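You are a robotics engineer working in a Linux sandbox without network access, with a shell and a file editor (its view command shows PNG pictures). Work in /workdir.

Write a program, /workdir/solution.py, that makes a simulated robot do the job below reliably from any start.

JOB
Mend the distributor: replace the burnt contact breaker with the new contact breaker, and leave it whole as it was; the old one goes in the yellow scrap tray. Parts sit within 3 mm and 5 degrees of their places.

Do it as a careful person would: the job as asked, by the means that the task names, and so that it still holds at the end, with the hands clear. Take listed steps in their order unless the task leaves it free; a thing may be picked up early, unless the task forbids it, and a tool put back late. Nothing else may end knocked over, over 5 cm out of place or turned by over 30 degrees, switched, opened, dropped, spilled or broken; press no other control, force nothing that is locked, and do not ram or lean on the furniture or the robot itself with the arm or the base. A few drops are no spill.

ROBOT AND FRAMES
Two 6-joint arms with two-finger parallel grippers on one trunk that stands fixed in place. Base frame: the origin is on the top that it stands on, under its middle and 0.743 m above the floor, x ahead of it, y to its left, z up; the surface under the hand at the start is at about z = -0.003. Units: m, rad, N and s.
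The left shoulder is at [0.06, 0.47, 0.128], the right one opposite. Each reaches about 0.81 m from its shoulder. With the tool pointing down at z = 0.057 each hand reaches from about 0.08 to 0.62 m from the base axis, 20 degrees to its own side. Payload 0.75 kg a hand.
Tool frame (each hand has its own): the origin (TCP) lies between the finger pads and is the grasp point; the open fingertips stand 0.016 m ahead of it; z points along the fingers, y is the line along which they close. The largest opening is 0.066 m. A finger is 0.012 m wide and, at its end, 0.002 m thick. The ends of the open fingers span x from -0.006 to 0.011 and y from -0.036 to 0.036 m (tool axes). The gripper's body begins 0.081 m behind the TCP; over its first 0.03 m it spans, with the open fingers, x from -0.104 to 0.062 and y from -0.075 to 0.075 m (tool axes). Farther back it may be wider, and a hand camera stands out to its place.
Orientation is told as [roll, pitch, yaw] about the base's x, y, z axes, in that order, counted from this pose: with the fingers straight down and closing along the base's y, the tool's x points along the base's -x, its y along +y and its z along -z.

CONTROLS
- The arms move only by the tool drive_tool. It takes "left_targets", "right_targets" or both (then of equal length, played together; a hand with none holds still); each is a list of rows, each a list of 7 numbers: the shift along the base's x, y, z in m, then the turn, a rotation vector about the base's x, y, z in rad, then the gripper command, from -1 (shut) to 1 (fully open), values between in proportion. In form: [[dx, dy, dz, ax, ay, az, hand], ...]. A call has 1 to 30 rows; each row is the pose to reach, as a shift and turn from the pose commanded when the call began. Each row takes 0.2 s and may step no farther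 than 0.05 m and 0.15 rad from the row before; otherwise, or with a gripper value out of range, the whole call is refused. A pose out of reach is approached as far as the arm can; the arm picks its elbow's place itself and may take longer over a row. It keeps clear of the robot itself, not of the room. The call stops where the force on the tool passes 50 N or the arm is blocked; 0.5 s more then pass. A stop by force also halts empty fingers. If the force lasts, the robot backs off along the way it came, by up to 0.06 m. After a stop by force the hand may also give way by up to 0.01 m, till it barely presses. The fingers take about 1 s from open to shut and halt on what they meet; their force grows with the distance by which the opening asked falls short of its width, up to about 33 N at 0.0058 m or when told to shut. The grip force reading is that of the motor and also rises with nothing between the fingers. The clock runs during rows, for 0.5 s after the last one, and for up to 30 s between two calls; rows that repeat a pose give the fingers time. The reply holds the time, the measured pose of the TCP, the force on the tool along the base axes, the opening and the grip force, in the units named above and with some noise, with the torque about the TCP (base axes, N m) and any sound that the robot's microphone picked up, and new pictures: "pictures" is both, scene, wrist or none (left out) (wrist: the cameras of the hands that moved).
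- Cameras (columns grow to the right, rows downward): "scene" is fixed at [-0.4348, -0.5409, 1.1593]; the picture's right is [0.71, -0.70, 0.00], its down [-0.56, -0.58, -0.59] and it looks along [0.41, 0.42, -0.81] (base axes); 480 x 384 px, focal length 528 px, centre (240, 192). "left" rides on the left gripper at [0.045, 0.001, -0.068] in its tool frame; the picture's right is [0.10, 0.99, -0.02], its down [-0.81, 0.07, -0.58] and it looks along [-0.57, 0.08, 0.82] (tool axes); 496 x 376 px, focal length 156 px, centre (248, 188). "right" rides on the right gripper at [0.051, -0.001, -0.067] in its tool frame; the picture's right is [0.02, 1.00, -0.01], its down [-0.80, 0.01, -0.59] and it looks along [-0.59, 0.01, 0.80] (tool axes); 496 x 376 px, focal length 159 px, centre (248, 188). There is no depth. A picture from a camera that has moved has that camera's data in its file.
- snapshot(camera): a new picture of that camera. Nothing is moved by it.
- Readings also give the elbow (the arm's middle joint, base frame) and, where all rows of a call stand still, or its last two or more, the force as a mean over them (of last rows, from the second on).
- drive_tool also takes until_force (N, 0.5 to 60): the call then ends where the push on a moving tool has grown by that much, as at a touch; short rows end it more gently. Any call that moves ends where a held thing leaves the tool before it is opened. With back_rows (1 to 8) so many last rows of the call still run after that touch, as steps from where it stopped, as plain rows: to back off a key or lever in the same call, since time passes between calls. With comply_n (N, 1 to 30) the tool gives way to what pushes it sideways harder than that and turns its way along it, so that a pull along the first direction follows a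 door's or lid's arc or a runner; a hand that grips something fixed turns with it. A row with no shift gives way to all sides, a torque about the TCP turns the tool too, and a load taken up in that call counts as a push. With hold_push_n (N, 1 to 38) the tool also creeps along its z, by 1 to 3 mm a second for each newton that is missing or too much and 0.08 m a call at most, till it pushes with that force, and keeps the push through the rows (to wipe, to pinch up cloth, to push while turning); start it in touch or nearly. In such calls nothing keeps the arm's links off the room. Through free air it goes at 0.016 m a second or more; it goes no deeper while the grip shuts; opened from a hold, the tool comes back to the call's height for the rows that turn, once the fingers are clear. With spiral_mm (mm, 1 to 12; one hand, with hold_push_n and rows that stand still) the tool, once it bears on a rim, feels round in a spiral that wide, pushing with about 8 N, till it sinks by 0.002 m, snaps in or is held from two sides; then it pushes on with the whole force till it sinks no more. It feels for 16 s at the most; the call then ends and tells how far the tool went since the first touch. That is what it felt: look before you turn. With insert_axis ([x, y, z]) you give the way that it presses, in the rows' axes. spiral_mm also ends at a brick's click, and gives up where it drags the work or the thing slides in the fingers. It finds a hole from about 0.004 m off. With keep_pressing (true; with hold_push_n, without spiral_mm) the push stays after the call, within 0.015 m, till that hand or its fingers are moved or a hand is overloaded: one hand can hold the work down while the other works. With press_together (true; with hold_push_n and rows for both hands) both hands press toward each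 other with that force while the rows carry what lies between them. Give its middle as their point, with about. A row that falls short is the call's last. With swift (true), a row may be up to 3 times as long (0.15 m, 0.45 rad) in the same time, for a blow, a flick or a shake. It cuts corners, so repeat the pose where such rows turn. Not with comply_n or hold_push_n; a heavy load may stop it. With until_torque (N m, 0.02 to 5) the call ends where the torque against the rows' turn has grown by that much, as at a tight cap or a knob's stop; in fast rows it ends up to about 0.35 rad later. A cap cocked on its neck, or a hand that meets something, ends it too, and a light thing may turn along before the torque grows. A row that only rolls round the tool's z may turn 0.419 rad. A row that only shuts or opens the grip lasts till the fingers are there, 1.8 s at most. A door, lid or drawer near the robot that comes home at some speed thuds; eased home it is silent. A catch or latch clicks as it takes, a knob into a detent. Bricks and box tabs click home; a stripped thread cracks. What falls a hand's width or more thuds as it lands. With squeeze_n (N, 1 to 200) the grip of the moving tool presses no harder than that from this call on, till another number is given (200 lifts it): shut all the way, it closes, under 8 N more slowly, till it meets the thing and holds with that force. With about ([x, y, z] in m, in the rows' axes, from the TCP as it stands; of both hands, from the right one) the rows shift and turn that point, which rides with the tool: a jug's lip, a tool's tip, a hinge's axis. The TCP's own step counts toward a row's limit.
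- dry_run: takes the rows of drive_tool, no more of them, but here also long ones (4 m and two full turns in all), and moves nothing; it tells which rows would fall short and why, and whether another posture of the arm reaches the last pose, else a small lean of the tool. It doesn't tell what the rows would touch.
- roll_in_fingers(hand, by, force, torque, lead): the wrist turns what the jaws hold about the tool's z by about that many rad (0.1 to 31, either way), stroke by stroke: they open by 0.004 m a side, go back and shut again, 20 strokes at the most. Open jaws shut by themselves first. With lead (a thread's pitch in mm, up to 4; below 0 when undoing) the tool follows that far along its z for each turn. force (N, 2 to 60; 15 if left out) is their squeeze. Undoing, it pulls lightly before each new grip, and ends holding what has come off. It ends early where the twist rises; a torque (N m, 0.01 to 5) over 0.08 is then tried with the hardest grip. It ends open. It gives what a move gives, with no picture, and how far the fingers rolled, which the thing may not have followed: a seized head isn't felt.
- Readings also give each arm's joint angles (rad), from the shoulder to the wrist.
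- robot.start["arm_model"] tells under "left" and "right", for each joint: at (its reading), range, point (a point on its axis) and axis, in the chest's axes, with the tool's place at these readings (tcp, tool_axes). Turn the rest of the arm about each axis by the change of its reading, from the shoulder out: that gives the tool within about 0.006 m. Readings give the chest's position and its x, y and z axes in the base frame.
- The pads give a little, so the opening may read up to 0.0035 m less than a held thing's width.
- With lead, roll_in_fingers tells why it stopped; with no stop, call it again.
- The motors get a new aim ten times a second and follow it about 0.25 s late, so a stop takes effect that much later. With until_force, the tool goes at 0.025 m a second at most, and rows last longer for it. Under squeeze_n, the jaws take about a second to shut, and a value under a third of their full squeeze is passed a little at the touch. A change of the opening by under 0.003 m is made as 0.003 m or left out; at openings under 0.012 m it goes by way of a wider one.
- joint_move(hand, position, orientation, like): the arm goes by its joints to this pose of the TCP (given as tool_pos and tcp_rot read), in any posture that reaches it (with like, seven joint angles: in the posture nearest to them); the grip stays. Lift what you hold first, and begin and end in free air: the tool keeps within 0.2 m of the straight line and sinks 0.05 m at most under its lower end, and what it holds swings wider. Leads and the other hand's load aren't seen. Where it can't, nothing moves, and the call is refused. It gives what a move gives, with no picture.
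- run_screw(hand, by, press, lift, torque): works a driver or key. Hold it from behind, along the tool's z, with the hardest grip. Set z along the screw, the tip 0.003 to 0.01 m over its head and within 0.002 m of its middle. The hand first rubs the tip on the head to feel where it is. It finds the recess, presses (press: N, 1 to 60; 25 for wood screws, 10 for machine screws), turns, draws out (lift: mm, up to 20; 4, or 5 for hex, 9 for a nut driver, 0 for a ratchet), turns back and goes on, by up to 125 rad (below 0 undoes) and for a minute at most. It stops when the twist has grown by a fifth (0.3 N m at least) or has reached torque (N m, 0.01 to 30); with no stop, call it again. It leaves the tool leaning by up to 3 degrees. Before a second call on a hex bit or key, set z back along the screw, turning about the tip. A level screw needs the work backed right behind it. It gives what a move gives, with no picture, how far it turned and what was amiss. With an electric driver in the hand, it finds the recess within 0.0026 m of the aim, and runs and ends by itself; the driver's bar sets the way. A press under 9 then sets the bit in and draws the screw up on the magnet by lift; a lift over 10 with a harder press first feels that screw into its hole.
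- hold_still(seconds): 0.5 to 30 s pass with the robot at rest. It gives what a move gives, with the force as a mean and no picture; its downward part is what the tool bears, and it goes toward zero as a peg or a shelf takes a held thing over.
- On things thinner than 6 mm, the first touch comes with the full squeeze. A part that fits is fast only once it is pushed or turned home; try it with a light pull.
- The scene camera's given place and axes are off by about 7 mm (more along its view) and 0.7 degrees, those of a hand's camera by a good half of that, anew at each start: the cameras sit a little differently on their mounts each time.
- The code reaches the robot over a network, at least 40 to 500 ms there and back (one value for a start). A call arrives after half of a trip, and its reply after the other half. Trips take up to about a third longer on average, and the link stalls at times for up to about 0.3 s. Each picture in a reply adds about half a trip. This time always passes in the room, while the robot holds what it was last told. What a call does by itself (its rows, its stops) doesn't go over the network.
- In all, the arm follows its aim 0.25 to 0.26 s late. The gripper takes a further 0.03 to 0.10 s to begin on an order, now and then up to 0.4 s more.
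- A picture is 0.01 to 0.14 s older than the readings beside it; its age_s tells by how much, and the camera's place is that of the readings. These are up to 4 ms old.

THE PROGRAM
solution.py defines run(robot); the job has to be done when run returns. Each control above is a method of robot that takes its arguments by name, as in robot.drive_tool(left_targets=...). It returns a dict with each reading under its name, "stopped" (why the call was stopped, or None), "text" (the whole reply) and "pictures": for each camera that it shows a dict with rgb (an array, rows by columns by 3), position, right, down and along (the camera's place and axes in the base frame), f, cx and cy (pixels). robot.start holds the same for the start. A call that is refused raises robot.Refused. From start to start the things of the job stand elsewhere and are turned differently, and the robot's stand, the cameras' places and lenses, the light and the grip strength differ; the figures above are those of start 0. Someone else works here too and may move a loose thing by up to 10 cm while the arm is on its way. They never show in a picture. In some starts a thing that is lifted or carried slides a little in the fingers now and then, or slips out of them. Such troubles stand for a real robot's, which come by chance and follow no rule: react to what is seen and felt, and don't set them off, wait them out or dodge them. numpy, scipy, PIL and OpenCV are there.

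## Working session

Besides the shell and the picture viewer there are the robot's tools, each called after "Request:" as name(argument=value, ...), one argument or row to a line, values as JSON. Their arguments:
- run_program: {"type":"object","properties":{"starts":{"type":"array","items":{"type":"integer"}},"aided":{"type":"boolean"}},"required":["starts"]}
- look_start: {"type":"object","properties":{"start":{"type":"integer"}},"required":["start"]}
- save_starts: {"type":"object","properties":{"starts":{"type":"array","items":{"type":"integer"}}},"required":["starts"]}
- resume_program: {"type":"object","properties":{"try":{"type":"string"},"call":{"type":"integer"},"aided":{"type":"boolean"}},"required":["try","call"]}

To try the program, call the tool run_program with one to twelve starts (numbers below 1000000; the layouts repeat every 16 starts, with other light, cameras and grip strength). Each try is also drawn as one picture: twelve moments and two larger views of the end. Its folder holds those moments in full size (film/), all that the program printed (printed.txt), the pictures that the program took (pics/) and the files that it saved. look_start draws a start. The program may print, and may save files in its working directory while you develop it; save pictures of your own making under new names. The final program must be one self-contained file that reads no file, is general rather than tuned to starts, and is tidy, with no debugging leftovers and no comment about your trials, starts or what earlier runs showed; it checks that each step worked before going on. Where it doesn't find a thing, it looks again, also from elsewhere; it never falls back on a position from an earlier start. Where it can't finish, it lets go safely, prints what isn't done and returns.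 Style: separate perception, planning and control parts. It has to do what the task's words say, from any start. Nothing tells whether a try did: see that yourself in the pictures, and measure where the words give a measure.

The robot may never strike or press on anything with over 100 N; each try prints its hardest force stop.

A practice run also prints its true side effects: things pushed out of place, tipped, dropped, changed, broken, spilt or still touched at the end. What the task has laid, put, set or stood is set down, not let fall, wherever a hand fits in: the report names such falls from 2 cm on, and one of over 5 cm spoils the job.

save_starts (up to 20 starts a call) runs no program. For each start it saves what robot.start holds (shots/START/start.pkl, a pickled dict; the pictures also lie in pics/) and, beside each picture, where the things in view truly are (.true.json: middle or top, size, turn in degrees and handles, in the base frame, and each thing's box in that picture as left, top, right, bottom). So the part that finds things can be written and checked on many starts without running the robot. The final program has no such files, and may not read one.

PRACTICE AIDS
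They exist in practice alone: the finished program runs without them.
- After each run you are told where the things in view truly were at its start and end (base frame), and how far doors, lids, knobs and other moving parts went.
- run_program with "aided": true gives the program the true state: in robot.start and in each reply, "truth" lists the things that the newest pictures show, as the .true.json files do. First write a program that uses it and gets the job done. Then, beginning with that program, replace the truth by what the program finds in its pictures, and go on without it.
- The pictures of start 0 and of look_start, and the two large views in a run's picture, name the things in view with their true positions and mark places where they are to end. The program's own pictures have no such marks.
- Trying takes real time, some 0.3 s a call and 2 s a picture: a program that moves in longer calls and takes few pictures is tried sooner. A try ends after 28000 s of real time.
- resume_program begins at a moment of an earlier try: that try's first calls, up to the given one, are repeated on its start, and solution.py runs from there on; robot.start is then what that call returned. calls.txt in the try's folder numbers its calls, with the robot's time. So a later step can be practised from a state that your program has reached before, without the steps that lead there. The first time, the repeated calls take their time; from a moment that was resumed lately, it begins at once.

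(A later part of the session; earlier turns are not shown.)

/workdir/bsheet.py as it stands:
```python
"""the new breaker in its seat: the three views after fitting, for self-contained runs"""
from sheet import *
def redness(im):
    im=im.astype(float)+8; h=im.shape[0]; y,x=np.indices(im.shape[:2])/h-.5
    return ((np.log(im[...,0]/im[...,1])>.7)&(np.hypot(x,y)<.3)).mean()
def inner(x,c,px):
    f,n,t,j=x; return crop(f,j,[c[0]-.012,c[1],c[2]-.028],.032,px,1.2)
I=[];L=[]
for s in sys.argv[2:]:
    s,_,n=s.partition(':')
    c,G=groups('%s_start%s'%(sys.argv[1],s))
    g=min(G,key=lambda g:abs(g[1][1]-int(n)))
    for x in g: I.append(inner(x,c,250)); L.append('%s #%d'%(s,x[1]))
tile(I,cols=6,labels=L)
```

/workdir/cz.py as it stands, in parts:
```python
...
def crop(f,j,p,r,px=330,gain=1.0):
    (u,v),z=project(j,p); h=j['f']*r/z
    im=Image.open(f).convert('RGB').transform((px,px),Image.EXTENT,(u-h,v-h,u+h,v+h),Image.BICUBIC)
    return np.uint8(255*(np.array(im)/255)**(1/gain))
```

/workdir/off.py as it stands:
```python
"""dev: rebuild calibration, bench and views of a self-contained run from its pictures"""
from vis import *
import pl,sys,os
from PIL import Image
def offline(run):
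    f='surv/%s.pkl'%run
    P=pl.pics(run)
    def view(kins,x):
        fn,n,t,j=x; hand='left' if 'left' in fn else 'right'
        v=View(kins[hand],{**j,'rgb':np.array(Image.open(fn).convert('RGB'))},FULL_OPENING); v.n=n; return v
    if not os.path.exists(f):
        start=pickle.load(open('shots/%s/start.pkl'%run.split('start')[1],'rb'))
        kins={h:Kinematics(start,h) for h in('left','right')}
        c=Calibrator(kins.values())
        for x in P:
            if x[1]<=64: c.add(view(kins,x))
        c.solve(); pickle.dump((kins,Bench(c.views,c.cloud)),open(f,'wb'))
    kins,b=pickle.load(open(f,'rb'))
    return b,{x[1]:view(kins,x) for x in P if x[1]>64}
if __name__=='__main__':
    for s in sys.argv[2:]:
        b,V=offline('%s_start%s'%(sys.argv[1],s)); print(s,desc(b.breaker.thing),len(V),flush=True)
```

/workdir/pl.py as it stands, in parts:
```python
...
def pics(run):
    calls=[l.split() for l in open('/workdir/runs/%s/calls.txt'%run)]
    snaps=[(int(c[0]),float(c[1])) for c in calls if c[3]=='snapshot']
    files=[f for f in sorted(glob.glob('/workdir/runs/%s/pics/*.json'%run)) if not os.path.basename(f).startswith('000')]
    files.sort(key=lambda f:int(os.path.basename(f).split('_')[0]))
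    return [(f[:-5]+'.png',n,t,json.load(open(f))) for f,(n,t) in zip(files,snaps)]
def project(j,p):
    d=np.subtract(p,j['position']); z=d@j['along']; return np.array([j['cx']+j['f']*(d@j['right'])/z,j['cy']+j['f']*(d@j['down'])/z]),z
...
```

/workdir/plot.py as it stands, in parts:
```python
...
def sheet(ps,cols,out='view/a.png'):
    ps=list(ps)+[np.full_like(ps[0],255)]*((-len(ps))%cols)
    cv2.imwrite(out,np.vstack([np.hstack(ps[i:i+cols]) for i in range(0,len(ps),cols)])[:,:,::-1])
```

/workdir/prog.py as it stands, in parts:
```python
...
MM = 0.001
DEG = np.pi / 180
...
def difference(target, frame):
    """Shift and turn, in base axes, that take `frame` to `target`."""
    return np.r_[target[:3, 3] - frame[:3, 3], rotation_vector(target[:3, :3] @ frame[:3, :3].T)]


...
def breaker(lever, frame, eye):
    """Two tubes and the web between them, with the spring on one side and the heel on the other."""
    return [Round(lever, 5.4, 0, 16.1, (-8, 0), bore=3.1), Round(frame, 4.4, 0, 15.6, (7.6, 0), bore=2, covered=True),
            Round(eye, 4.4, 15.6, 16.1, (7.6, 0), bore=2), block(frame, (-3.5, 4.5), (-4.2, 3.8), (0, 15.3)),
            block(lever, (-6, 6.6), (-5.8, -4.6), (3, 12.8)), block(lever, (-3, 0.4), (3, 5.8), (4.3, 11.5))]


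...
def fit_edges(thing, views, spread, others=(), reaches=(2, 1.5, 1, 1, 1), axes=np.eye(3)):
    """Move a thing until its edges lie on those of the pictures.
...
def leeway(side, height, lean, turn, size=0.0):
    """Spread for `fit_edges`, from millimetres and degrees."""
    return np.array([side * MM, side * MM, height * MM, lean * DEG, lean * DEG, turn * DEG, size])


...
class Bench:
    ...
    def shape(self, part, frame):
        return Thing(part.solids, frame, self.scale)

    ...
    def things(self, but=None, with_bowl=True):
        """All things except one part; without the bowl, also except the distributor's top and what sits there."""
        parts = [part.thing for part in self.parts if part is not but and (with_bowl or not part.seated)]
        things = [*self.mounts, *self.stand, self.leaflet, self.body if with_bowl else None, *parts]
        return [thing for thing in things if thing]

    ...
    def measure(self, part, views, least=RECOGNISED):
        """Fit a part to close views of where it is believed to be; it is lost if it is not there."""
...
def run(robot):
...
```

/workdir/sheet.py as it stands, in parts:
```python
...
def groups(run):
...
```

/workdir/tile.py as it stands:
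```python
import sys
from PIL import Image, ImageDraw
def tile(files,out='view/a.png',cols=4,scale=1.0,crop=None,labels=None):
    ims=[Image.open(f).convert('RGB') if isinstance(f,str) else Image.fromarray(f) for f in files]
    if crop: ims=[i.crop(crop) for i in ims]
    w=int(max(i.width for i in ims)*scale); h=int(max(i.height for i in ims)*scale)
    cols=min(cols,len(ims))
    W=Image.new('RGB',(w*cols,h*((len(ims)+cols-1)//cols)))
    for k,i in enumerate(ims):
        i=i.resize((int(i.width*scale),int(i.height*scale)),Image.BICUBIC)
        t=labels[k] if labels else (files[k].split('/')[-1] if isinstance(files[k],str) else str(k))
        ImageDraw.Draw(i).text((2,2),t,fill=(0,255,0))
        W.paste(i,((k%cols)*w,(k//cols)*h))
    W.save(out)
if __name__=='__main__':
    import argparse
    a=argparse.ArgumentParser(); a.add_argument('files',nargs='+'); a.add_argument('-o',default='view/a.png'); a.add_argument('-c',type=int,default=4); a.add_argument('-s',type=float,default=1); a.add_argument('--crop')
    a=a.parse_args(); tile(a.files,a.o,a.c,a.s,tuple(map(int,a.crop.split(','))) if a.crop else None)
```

View /workdir/runs/045_start215/film.png

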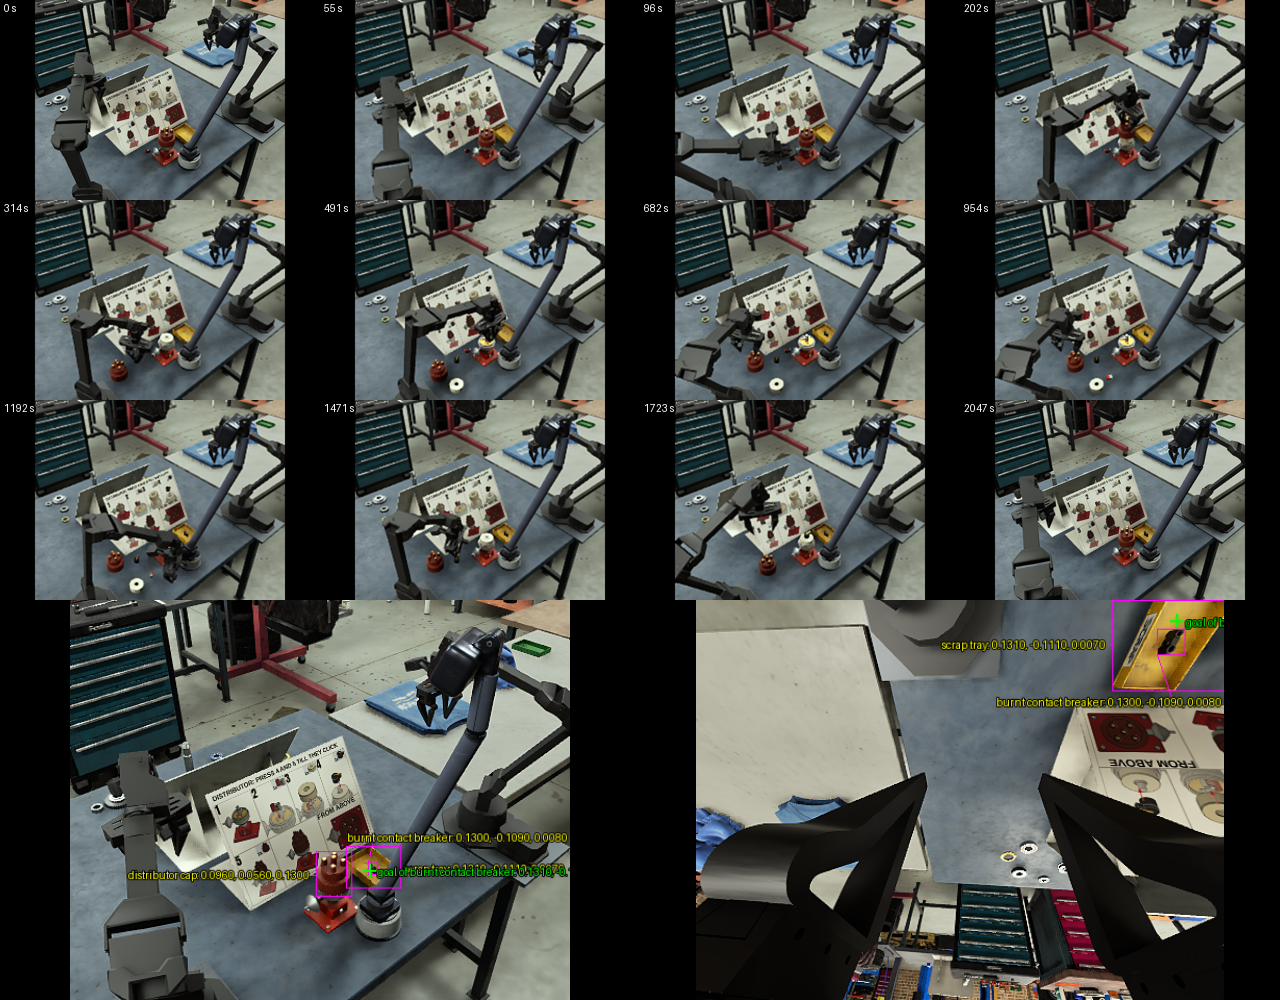

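Request:
run_program(
  starts=[224,225,226,227,400,401,402,403,404,406,407,412],
)

```text
start 224: the program ran to its end; ended at 1140 s after 773 calls; force stops 0; side effects: none; picture: runs/046_start224/film.png
truly, at the start (base frame, m): contact breaker middle [0.006, -0.133, 0.005], turned -175.0 degrees; distributor cap middle [0.114, 0.064, 0.123], turned -89.0 degrees; yellow scrap tray top [0.147, -0.219, 0.001], turned -98.0 degrees; scrap tray middle [0.147, -0.219, 0.01], turned -98.0 degrees; distributor leaflet middle [0.314, 0.116, 0.128], turned -85.0 degrees; mainshaft leaflet middle [0.549, 0.095, 0.128], turned 95.0 degrees
truly, at the end (base frame, m): distributor cap middle [0.114, 0.064, 0.123], turned -89.0 degrees; burnt contact breaker middle [0.147, -0.218, 0.009], turned -29.0 degrees; yellow scrap tray top [0.147, -0.219, 0.001], turned -98.0 degrees; scrap tray middle [0.147, -0.219, 0.01], turned -98.0 degrees; distributor leaflet middle [0.314, 0.116, 0.128], turned -85.0 degrees
The distributor is mended.

start 225: the program ran to its end; ended at 1498 s after 836 calls; force stops 0; side effects: none; picture: runs/046_start225/film.png
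truly, at the start (base frame, m): contact breaker middle [0.014, -0.219, 0.002], turned 69.0 degrees; distributor cap middle [0.148, 0.026, 0.132], turned -91.0 degrees; yellow scrap tray top [0.179, -0.251, -0.002], turned -103.0 degrees; scrap tray middle [0.179, -0.251, 0.007], turned -103.0 degrees; distributor leaflet middle [0.359, 0.054, 0.121], turned -87.0 degrees
truly, at the end (base frame, m): distributor cap middle [0.148, 0.026, 0.132], turned -90.0 degrees; burnt contact breaker middle [0.167, -0.27, 0.007], turned 54.0 degrees; yellow scrap tray top [0.169, -0.247, -0.002], turned -103.0 degrees; scrap tray middle [0.169, -0.247, 0.007], turned -103.0 degrees; distributor leaflet middle [0.359, 0.054, 0.121], turned -87.0 degrees
burnt breaker: the grip has given way; trying again
The distributor is mended.

start 226: the program ran to its end; ended at 1246 s after 836 calls; force stops 0; side effects: none; picture: runs/046_start226/film.png
truly, at the start (base frame, m): contact breaker middle [0.016, -0.123, 0.002], turned 135.0 degrees; distributor cap middle [0.137, 0.081, 0.132], turned -85.0 degrees; yellow scrap tray top [0.157, -0.193, -0.002], turned -99.0 degrees; distributor leaflet middle [0.349, 0.066, 0.118], turned -92.0 degrees; scrap tray middle [0.157, -0.193, 0.007], turned -99.0 degrees; mainshaft leaflet middle [0.558, 0.136, 0.118], turned 88.0 degrees
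truly, at the end (base frame, m): distributor cap middle [0.137, 0.081, 0.132], turned -85.0 degrees; burnt contact breaker middle [0.158, -0.191, 0.007], turned -30.0 degrees; yellow scrap tray top [0.158, -0.19, -0.002], turned -100.0 degrees; scrap tray middle [0.158, -0.19, 0.007], turned -100.0 degrees; distributor leaflet middle [0.349, 0.066, 0.118], turned -92.0 degrees
The distributor is mended.

start 227: the program ran to its end; ended at 1139 s after 765 calls; force stops 0; side effects: none; picture: runs/046_start227/film.png
truly, at the start (base frame, m): contact breaker middle [0.018, -0.106, 0.007], turned -134.0 degrees; distributor cap middle [0.12, -0.028, 0.134], turned -89.0 degrees; yellow scrap tray top [0.166, -0.285, 0.002], turned -95.0 degrees; scrap tray middle [0.166, -0.285, 0.01], turned -95.0 degrees
truly, at the end (base frame, m): distributor cap middle [0.12, -0.028, 0.134], turned -89.0 degrees; burnt contact breaker middle [0.163, -0.281, 0.011], turned -31.0 degrees; yellow scrap tray top [0.163, -0.283, 0.002], turned -96.0 degrees; scrap tray middle [0.163, -0.283, 0.01], turned -96.0 degrees; distributor leaflet middle [0.305, 0.076, 0.136], turned -86.0 degrees
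The distributor is mended.

start 400: the program ran to its end; ended at 1084 s after 754 calls; force stops 0; side effects: none; picture: runs/046_start400/film.png
truly, at the start (base frame, m): contact breaker middle [0.006, -0.133, 0.005], turned -175.0 degrees; distributor cap middle [0.114, 0.064, 0.123], turned -89.0 degrees; yellow scrap tray top [0.147, -0.219, 0.001], turned -98.0 degrees; distributor leaflet middle [0.314, 0.116, 0.128], turned -85.0 degrees; scrap tray middle [0.147, -0.219, 0.01], turned -98.0 degrees; mainshaft leaflet middle [0.549, 0.095, 0.128], turned 95.0 degrees
truly, at the end (base frame, m): distributor cap middle [0.114, 0.064, 0.123], turned -89.0 degrees; burnt contact breaker middle [0.148, -0.215, 0.009], turned -30.0 degrees; yellow scrap tray top [0.147, -0.219, 0.001], turned -98.0 degrees; scrap tray middle [0.147, -0.219, 0.01], turned -98.0 degrees; distributor leaflet middle [0.314, 0.116, 0.128], turned -85.0 degrees
The distributor is mended.

start 401: the program ran to its end; ended at 1458 s after 809 calls; force stops 0; side effects: none; picture: runs/046_start401/film.png
truly, at the start (base frame, m): contact breaker middle [0.014, -0.219, 0.002], turned 69.0 degrees; distributor cap middle [0.148, 0.026, 0.132], turned -91.0 degrees; yellow scrap tray top [0.179, -0.251, -0.002], turned -103.0 degrees; scrap tray middle [0.179, -0.251, 0.007], turned -103.0 degrees; distributor leaflet middle [0.359, 0.054, 0.121], turned -87.0 degrees
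truly, at the end (base frame, m): distributor cap middle [0.148, 0.026, 0.132], turned -90.0 degrees; burnt contact breaker middle [0.177, -0.249, 0.007], turned -31.0 degrees; yellow scrap tray top [0.179, -0.251, -0.002], turned -103.0 degrees; scrap tray middle [0.179, -0.251, 0.007], turned -103.0 degrees; distributor leaflet middle [0.359, 0.054, 0.121], turned -87.0 degrees
dust shield: the dust shield is not where it should be; trying again
The distributor is mended.

start 402: the program ran to its end; ended at 1443 s after 756 calls; force stops 0; side effects: none; picture: runs/046_start402/film.png
truly, at the start (base frame, m): contact breaker middle [0.016, -0.123, 0.002], turned 135.0 degrees; distributor cap middle [0.137, 0.081, 0.132], turned -85.0 degrees; yellow scrap tray top [0.157, -0.193, -0.002], turned -99.0 degrees; distributor leaflet middle [0.349, 0.066, 0.118], turned -92.0 degrees; scrap tray middle [0.157, -0.193, 0.007], turned -99.0 degrees; mainshaft leaflet middle [0.558, 0.136, 0.118], turned 88.0 degrees
truly, at the end (base frame, m): distributor cap middle [0.137, 0.081, 0.132], turned -86.0 degrees; burnt contact breaker middle [0.156, -0.193, 0.007], turned -31.0 degrees; yellow scrap tray top [0.157, -0.193, -0.002], turned -99.0 degrees; scrap tray middle [0.157, -0.193, 0.007], turned -99.0 degrees; distributor leaflet middle [0.349, 0.066, 0.118], turned -92.0 degrees
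The distributor is mended.

start 403: the program ran to its end; ended at 1075 s after 740 calls; force stops 0; side effects: none; picture: runs/046_start403/film.png
truly, at the start (base frame, m): contact breaker middle [0.018, -0.106, 0.007], turned -134.0 degrees; distributor cap middle [0.12, -0.028, 0.134], turned -89.0 degrees; yellow scrap tray top [0.166, -0.285, 0.002], turned -95.0 degrees; scrap tray middle [0.166, -0.285, 0.01], turned -95.0 degrees
truly, at the end (base frame, m): distributor cap middle [0.12, -0.028, 0.134], turned -89.0 degrees; burnt contact breaker middle [0.165, -0.284, 0.011], turned 1.0 degrees; yellow scrap tray top [0.166, -0.285, 0.002], turned -95.0 degrees; scrap tray middle [0.166, -0.285, 0.01], turned -95.0 degrees; distributor leaflet middle [0.305, 0.076, 0.136], turned -86.0 degrees
The distributor is mended.

start 404: the program ran to its end; ended at 1409 s after 894 calls; force stops 0; side effects: none; picture: runs/046_start404/film.png
truly, at the start (base frame, m): contact breaker middle [0.047, 0.082, 0.01], turned 55.0 degrees; distributor cap middle [0.114, 0.022, 0.147], turned -92.0 degrees; distributor leaflet middle [0.304, 0.024, 0.135], turned -99.0 degrees; mainshaft leaflet middle [0.55, 0.011, 0.135], turned 88.0 degrees; scrap tray middle [0.036, -0.207, 0.012], turned -77.0 degrees
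truly, at the end (base frame, m): distributor cap middle [0.114, 0.022, 0.147], turned -92.0 degrees; scrap tray middle [0.035, -0.206, 0.012], turned -77.0 degrees; distributor leaflet middle [0.304, 0.024, 0.135], turned -99.0 degrees
burnt breaker: the dust shield has been moved; trying again
The distributor is mended.

start 406: the program ran to its end; ended at 1612 s after 935 calls; force stops 0; side effects: none; picture: runs/046_start406/film.png
truly, at the start (base frame, m): contact breaker middle [0.045, 0.059, 0.007], turned 3.0 degrees; distributor cap middle [0.143, 0.056, 0.14], turned -90.0 degrees; yellow scrap tray top [0.139, -0.22, 0.002], turned -91.0 degrees; distributor leaflet middle [0.336, 0.087, 0.122], turned -95.0 degrees; scrap tray middle [0.139, -0.22, 0.01], turned -91.0 degrees; mainshaft leaflet middle [0.606, 0.055, 0.122], turned 91.0 degrees
truly, at the end (base frame, m): distributor cap middle [0.143, 0.056, 0.14], turned -90.0 degrees; burnt contact breaker middle [0.138, -0.22, 0.011], turned -31.0 degrees; yellow scrap tray top [0.14, -0.219, 0.002], turned -91.0 degrees; scrap tray middle [0.14, -0.219, 0.01], turned -91.0 degrees; distributor leaflet middle [0.336, 0.087, 0.122], turned -95.0 degrees
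new breaker: the new breaker is not where it should be; trying again
The distributor is mended.

start 407: the program ran to its end; ended at 1186 s after 760 calls; force stops 0; side effects: none; picture: runs/046_start407/film.png
truly, at the start (base frame, m): contact breaker middle [0.171, 0.11, 0.003], turned -116.0 degrees; distributor cap middle [0.096, 0.056, 0.13], turned -90.0 degrees; yellow scrap tray top [0.131, -0.111, -0.001], turned -3.0 degrees; distributor leaflet middle [0.314, -0.004, 0.126], turned -91.0 degrees; mainshaft leaflet middle [0.532, 0.053, 0.126], turned 90.0 degrees
truly, at the end (base frame, m): distributor cap middle [0.096, 0.056, 0.13], turned -90.0 degrees; burnt contact breaker middle [0.13, -0.109, 0.008], turned -179.0 degrees; yellow scrap tray top [0.131, -0.111, -0.001], turned -3.0 degrees; scrap tray middle [0.131, -0.111, 0.007], turned -3.0 degrees
The distributor is mended.

start 412: the program ran to its end; ended at 1247 s after 813 calls; force stops 0; side effects: none; picture: runs/046_start412/film.png
truly, at the start (base frame, m): contact breaker middle [0.142, 0.019, 0.0], turned -73.0 degrees; distributor cap middle [0.083, 0.066, 0.122], turned -87.0 degrees; yellow scrap tray top [0.077, -0.185, -0.005], turned -117.0 degrees; distributor leaflet middle [0.273, 0.213, 0.116], turned -85.0 degrees; mainshaft leaflet middle [0.529, 0.103, 0.116], turned 75.0 degrees
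truly, at the end (base frame, m): distributor cap middle [0.083, 0.066, 0.122], turned -87.0 degrees; burnt contact breaker middle [0.077, -0.182, 0.004], turned -1.0 degrees; yellow scrap tray top [0.077, -0.185, -0.005], turned -117.0 degrees; distributor leaflet middle [0.273, 0.213, 0.116], turned -85.0 degrees; scrap tray middle [0.077, -0.185, 0.004], turned -117.0 degrees
The distributor is mended.
```

```bash
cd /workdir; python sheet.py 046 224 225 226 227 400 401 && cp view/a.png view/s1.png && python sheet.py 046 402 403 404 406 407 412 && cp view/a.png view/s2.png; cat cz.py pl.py
```

```text
from pl import *
from PIL import Image
from tile import tile
def crop(f,j,p,r,px=330,gain=1.0):
    (u,v),z=project(j,p); h=j['f']*r/z
    im=Image.open(f).convert('RGB').transform((px,px),Image.EXTENT,(u-h,v-h,u+h,v+h),Image.BICUBIC)
    return np.uint8(255*(np.array(im)/255)**(1/gain))
"""list the pictures of a self-contained run: number, call, time, tool position"""
import sys,glob,json,os,numpy as np
def pics(run):
    calls=[l.split() for l in open('/workdir/runs/%s/calls.txt'%run)]
    snaps=[(int(c[0]),float(c[1])) for c in calls if c[3]=='snapshot']
    files=[f for f in sorted(glob.glob('/workdir/runs/%s/pics/*.json'%run)) if not os.path.basename(f).startswith('000')]
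    files.sort(key=lambda f:int(os.path.basename(f).split('_')[0]))
    return [(f[:-5]+'.png',n,t,json.load(open(f))) for f,(n,t) in zip(files,snaps)]
def project(j,p):
    d=np.subtract(p,j['position']); z=d@j['along']; return np.array([j['cx']+j['f']*(d@j['right'])/z,j['cy']+j['f']*(d@j['down'])/z]),z
if __name__=='__main__':
    print(' | '.join('%s #%d t%.0f %s'%(os.path.basename(f)[:6],n,t,','.join('%.0f'%(1000*x) for x in j['position'])) for f,n,t,j in pics(sys.argv[1]) if int(sys.argv[2])<=n<=int(sys.argv[3])))
```

View /workdir/view/s1.png

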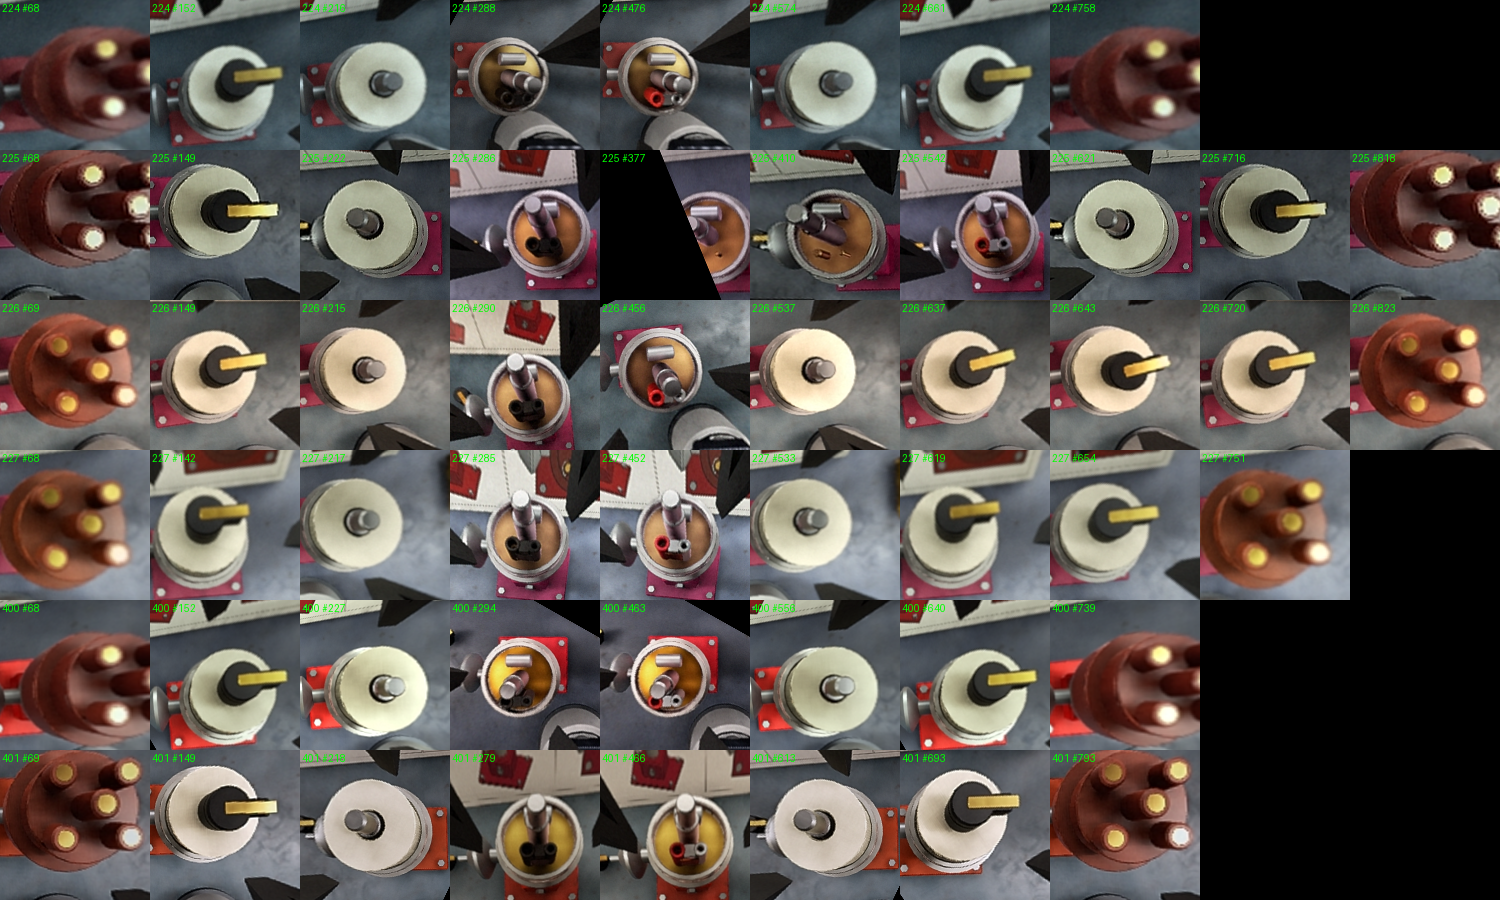

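View /workdir/view/s2.png

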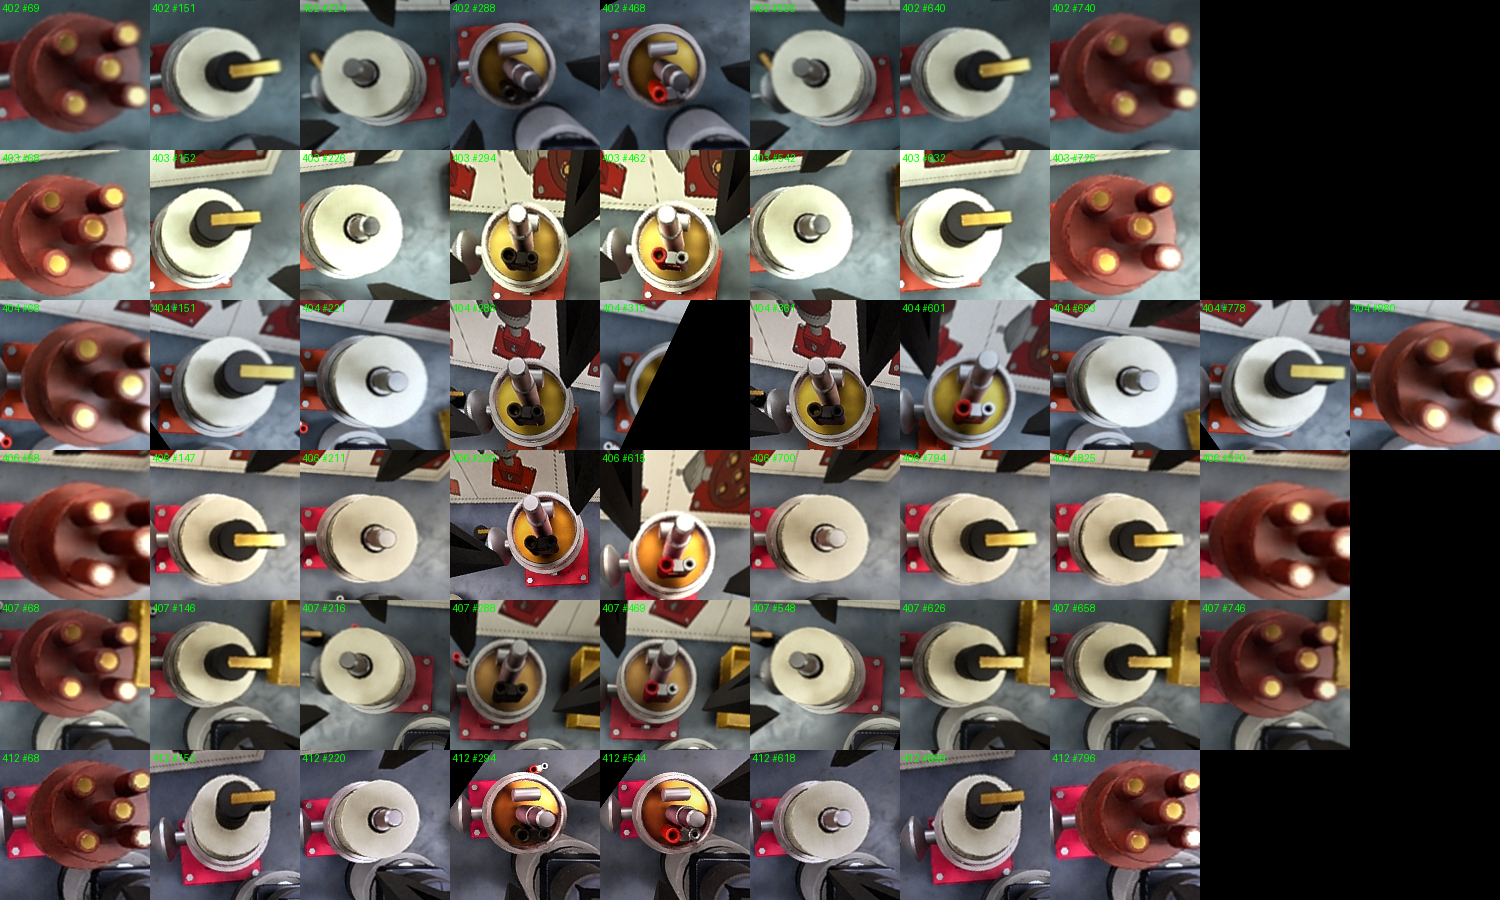

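```bash
cd /workdir && python bsheet.py 046 224:476 225:542 226:456 227:452 400:463 401:466 402:468 403:462 404:601 406:615 407:469 412:544 && cp view/a.png view/s1.png; python pl.py 046_start225 280 440; echo; python pl.py 046_start404 880 900; cat > t86.py <<'E'
from cz import *
I=[];L=[]
for run,a,b,p in(('046_start404',884,900,[.035,-.206,.012]),('046_start225',315,440,[.172,-.255,.007])):
    for f,n,t,j in pics(run):
        if a<=n<=b:
            (u,v),z=project(j,p)
            if z>0 and 0<u<496 and 0<v<376: I.append(crop(f,j,p,.09,250,1.2)); L.append('%s #%d z%.0f'%(run[-3:],n,1000*j['position'][2]))
tile(I[:24],cols=6,labels=L[:24])
E
python t86.py; cp view/a.png view/s2.png
```

```text
323_ri #286 t470 98,-8,215 | 325_ri #288 t475 186,-57,211 | 329_ri #292 t484 183,103,209 | 336_ri #298 t501 85,21,216 | 350_ri #312 t516 91,20,198 | 366_ri #327 t533 92,22,199 | 374_ri #335 t546 186,-308,151 | 376_ri #337 t550 162,-300,108 | 379_ri #339 t553 167,-302,107 | 401_ri #361 t581 137,-325,366 | 404_ri #363 t585 113,-202,382 | 406_ri #365 t587 170,-116,391 | 408_ri #367 t591 92,-141,321 | 410_ri #369 t594 122,-193,328 | 412_ri #371 t598 200,-164,308 | 414_ri #373 t603 121,-110,298 | 416_ri #375 t607 60,-50,291 | 418_ri #377 t611 103,-46,300 | 420_ri #379 t615 28,-203,311 | 423_ri #381 t618 58,-264,272 | 425_ri #383 t621 56,-308,368 | 428_le #386 t626 140,328,364 | 430_le #388 t630 111,206,384 | 432_le #390 t632 167,120,388 | 434_le #392 t636 92,144,326 | 436_le #394 t640 124,193,331 | 438_le #396 t643 203,161,311 | 440_le #398 t648 125,112,298 | 443_le #400 t652 59,52,292 | 445_le #402 t656 101,46,303 | 447_le #404 t659 28,206,313 | 449_le #406 t663 58,264,275 | 451_le #408 t665 53,308,373 | 453_le #410 t672 103,-50,230 | 455_le #412 t676 21,107,229 | 457_le #414 t680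 154,121,232 | 461_le #417 t689 226,-106,232 | 466_ri #421 t737 126,-195,128 | 468_ri #423 t742 93,-321,132 | 470_ri #425 t746 173,-365,133 | 472_ri #427 t752 250,-222,128 | 475_ri #429 t788 187,-306,152 | 477_ri #431 t793 253,-319,117 | 480_ri #434 t798 172,-366,120 | 483_ri #437 t804 119,-276,118 | 486_ri #440 t810 95,-143,113

937_le #880 t1369 114,73,287 | 939_le #882 t1374 30,-25,293 | 942_ri #885 t1387 60,-256,150 | 944_ri #887 t1390 60,-257,122 | 947_ri #890 t1395 -44,-340,124 | 950_ri #893 t1402 -9,-124,120
```

View /workdir/view/s1.png

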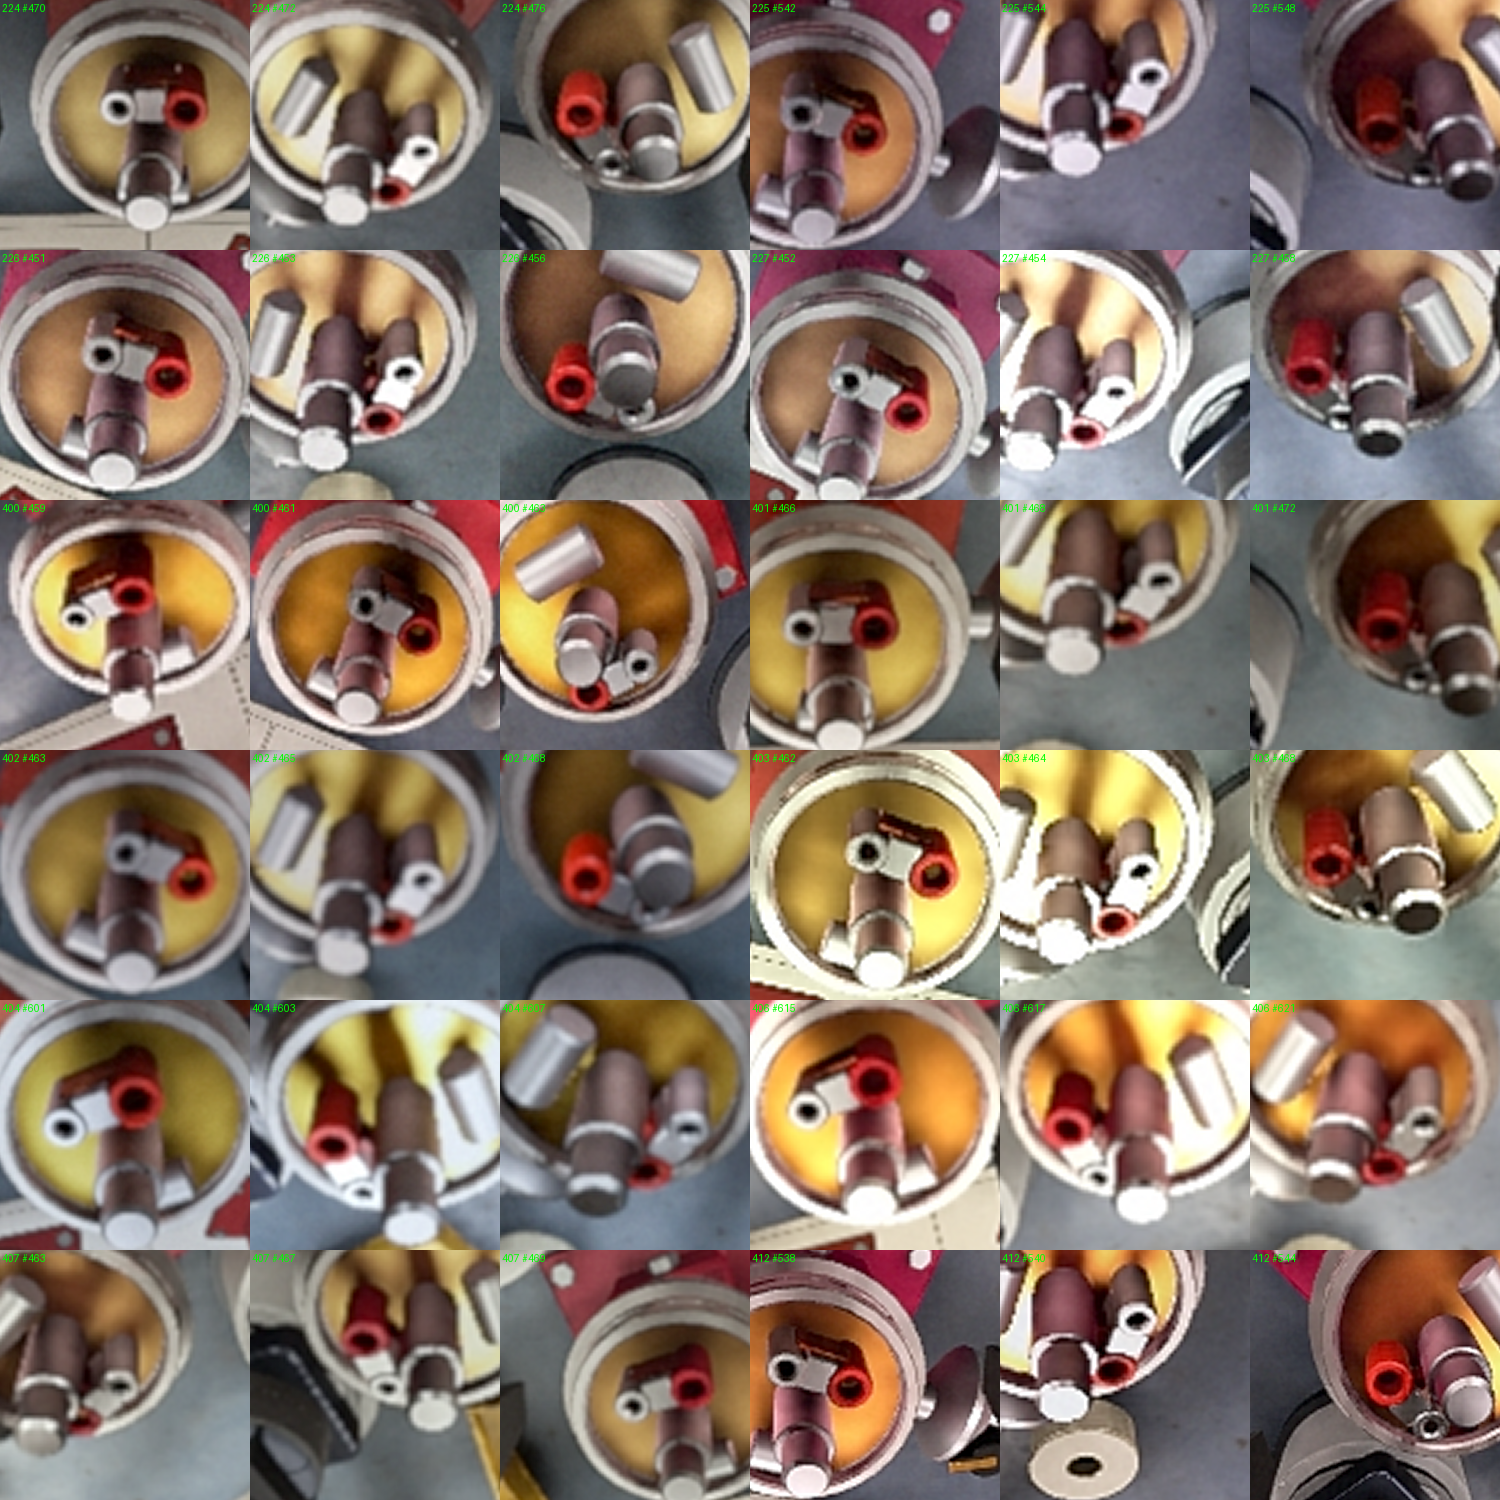

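View /workdir/view/s2.png

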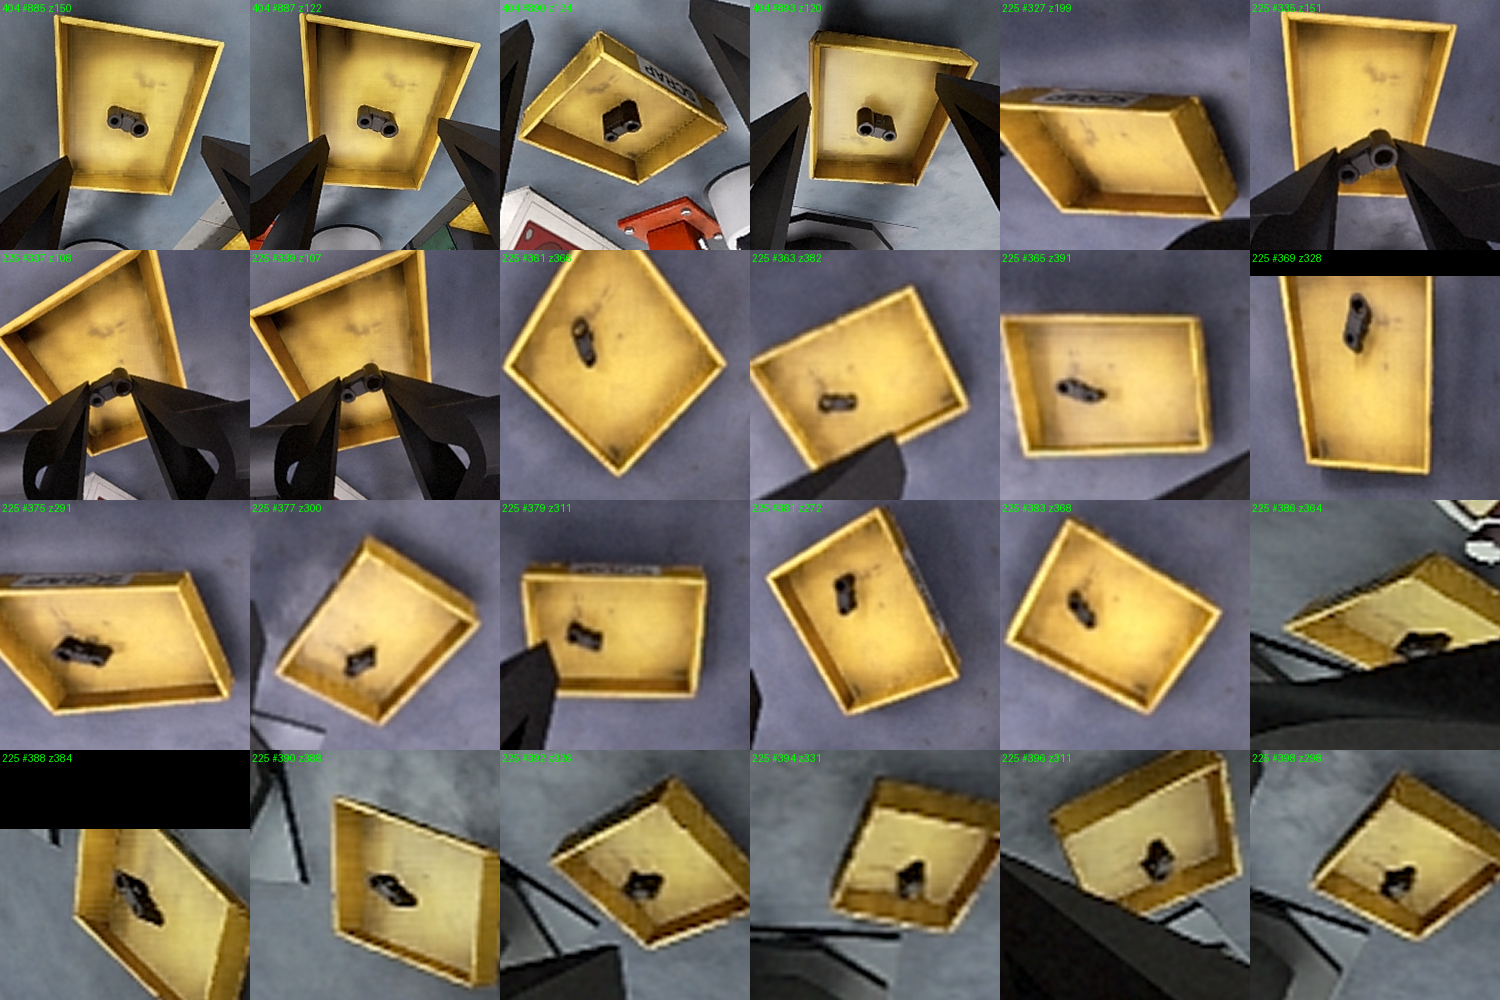

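Request:
save_starts(
  starts=[212,213,214,215,216,217,218,219,220,221,222,223],
)

```text
shots/212: start.pkl, pics/000_scene.true.json, pics/000_right.true.json, pics/000_left.true.json
shots/213: start.pkl, pics/000_scene.true.json, pics/000_right.true.json, pics/000_left.true.json
shots/214: start.pkl, pics/000_scene.true.json, pics/000_right.true.json, pics/000_left.true.json
shots/215: start.pkl, pics/000_scene.true.json, pics/000_right.true.json, pics/000_left.true.json
shots/216: start.pkl, pics/000_scene.true.json, pics/000_right.true.json, pics/000_left.true.json
shots/217: start.pkl, pics/000_scene.true.json, pics/000_right.true.json, pics/000_left.true.json
shots/218: start.pkl, pics/000_scene.true.json, pics/000_right.true.json, pics/000_left.true.json
shots/219: start.pkl, pics/000_scene.true.json, pics/000_right.true.json, pics/000_left.true.json
shots/220: start.pkl, pics/000_scene.true.json, pics/000_right.true.json, pics/000_left.true.json
shots/221: start.pkl, pics/000_scene.true.json, pics/000_right.true.json, pics/000_left.true.json
shots/222: start.pkl, pics/000_scene.true.json, pics/000_right.true.json, pics/000_left.true.json
shots/223: start.pkl, pics/000_scene.true.json, pics/000_right.true.json, pics/000_left.true.json
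```

Request:
save_starts(
  starts=[224,225,226,227,400,401,402,403,404,406,407,412],
)

```text
shots/224: start.pkl, pics/000_scene.true.json, pics/000_right.true.json, pics/000_left.true.json
shots/225: start.pkl, pics/000_scene.true.json, pics/000_right.true.json, pics/000_left.true.json
shots/226: start.pkl, pics/000_scene.true.json, pics/000_right.true.json, pics/000_left.true.json
shots/227: start.pkl, pics/000_scene.true.json, pics/000_right.true.json, pics/000_left.true.json
shots/400: start.pkl, pics/000_scene.true.json, pics/000_right.true.json, pics/000_left.true.json
shots/401: start.pkl, pics/000_scene.true.json, pics/000_right.true.json, pics/000_left.true.json
shots/402: start.pkl, pics/000_scene.true.json, pics/000_right.true.json, pics/000_left.true.json
shots/403: start.pkl, pics/000_scene.true.json, pics/000_right.true.json, pics/000_left.true.json
shots/404: start.pkl, pics/000_scene.true.json, pics/000_right.true.json, pics/000_left.true.json
shots/406: start.pkl, pics/000_scene.true.json, pics/000_right.true.json, pics/000_left.true.json
shots/407: start.pkl, pics/000_scene.true.json, pics/000_right.true.json, pics/000_left.true.json
shots/412: start.pkl, pics/000_scene.true.json, pics/000_right.true.json, pics/000_left.true.json
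```

```bash
cd /workdir; cat > t87.py <<'E'
from off import *
import sheet
AFTER={212:(527,617,745),213:(473,560,646),214:(663,751,837),215:(743,829,958),216:(452,534,618),217:(483,650,736),
218:(453,610,719),219:(443,525,605),220:(600,675,766),221:(450,539,617),222:(439,610,691),223:(446,541,617),
224:(476,574,661),225:(542,621,716),226:(456,537,720),227:(452,533,654),400:(463,556,640),401:(466,612,693),
402:(468,555,640),403:(462,542,632),404:(601,693,778),406:(615,700,825),407:(469,548,658),412:(544,618,699)}
for s in map(int,sys.argv[1:]):
    run='%s_start%d'%('045' if s<224 else '046',s)
    b,V=offline(run); _,G=sheet.groups(run)
    vs=lambda g:[V[x[1]] for x in g]
    near=lambda n:min(G,key=lambda g:min(abs(x[1]-n) for x in g))
    b.breaker.thing=None
    for part,g in zip((b.cap,b.rotor,b.shield,b.burnt),G):
        assert b.measure(part,vs(g)); part.thing=None
    out=[]
    for part,n in zip((b.breaker,b.shield,b.rotor),AFTER[s]):
        part.thing,part.seated=b.shape(part,part.seat),True; v=vs(near(n))
        ok=b.measure(part,v)
        part.thing,_=fit_edges(part.thing,v,leeway(2,3,4,3 if part.period else 0),b.things(part))
        d=difference(part.thing.frame,part.seat)
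        out.append('%s#%d %s %.1fmm %.1fdeg'%(part.name[:5],v[0].n,ok,np.linalg.norm(d[:3])/MM,np.linalg.norm(d[3:])/DEG))
    print(s,' | '.join(out),flush=True)
E
(python t87.py 212 213 214 215 216 217 218 219 220 221 222 223 > o1.txt 2>&1 &  python t87.py 224 225 226 227 400 401 402 403 404 406 407 412 > o2.txt 2>&1; wait); cat o1.txt o2.txt
```

```text
212 new b#527 True 0.2mm 0.5deg | dust #613 True 0.8mm 0.2deg | rotor#741 True 0.1mm 0.6deg
213 new b#467 True 0.5mm 0.9deg | dust #544 True 0.5mm 0.4deg | rotor#644 True 0.2mm 0.7deg
214 new b#663 True 0.5mm 1.7deg | dust #747 True 0.7mm 0.9deg | rotor#835 True 0.4mm 1.2deg
215 new b#743 True 0.7mm 1.2deg | dust #823 True 0.5mm 0.3deg | rotor#956 True 0.3mm 0.8deg
216 new b#446 True 0.9mm 1.1deg | dust #530 True 0.7mm 0.4deg | rotor#616 True 0.2mm 1.6deg
217 new b#478 True 1.0mm 0.8deg | dust #648 True 0.4mm 0.5deg | rotor#734 True 0.4mm 1.2deg
218 new b#450 True 1.0mm 1.2deg | dust #607 True 0.5mm 0.7deg | rotor#715 True 0.2mm 0.8deg
219 new b#438 True 1.2mm 3.2deg | dust #525 True 0.4mm 0.1deg | rotor#603 True 0.3mm 1.0deg
220 new b#594 True 0.9mm 1.4deg | dust #673 True 0.6mm 0.5deg | rotor#763 True 0.4mm 1.0deg
221 new b#444 True 1.4mm 1.9deg | dust #536 True 0.7mm 0.2deg | rotor#615 True 0.5mm 0.9deg
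222 new b#436 True 0.5mm 2.3deg | dust #606 True 0.4mm 0.5deg | rotor#689 True 0.2mm 0.6deg
223 new b#446 True 1.4mm 1.4deg | dust #537 True 0.2mm 0.8deg | rotor#617 True 0.4mm 0.9deg
224 new b#470 True 1.6mm 0.9deg | dust #570 True 0.4mm 1.1deg | rotor#659 True 0.2mm 0.7deg
225 new b#542 True 1.0mm 1.7deg | dust #621 True 0.4mm 0.0deg | rotor#714 True 0.5mm 2.8deg
226 new b#451 True 0.9mm 0.6deg | dust #533 True 0.3mm 0.5deg | rotor#718 True 0.2mm 2.9deg
227 new b#452 True 0.9mm 2.2deg | dust #529 True 0.2mm 0.7deg | rotor#652 True 0.2mm 1.5deg
400 new b#459 True 1.2mm 3.1deg | dust #552 True 0.5mm 0.3deg | rotor#638 True 0.2mm 0.5deg
401 new b#466 True 0.9mm 2.1deg | dust #613 True 0.5mm 0.2deg | rotor#691 True 0.4mm 0.8deg
402 new b#463 True 1.5mm 0.7deg | dust #549 True 0.4mm 1.0deg | rotor#638 True 0.2mm 1.4deg
403 new b#462 True 0.8mm 1.3deg | dust #538 True 0.8mm 0.8deg | rotor#630 True 0.2mm 0.4deg
404 new b#601 True 1.0mm 0.7deg | dust #691 True 0.1mm 0.3deg | rotor#776 True 0.2mm 0.5deg
406 new b#615 True 0.2mm 1.2deg | dust #696 True 0.7mm 0.5deg | rotor#823 True 0.3mm 1.6deg
407 new b#463 True 1.1mm 1.3deg | dust #542 True 0.3mm 0.4deg | rotor#656 True 0.2mm 1.1deg
412 new b#538 True 0.9mm 1.3deg | dust #616 True 0.5mm 0.2deg | rotor#699 True 0.1mm 0.7deg
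```

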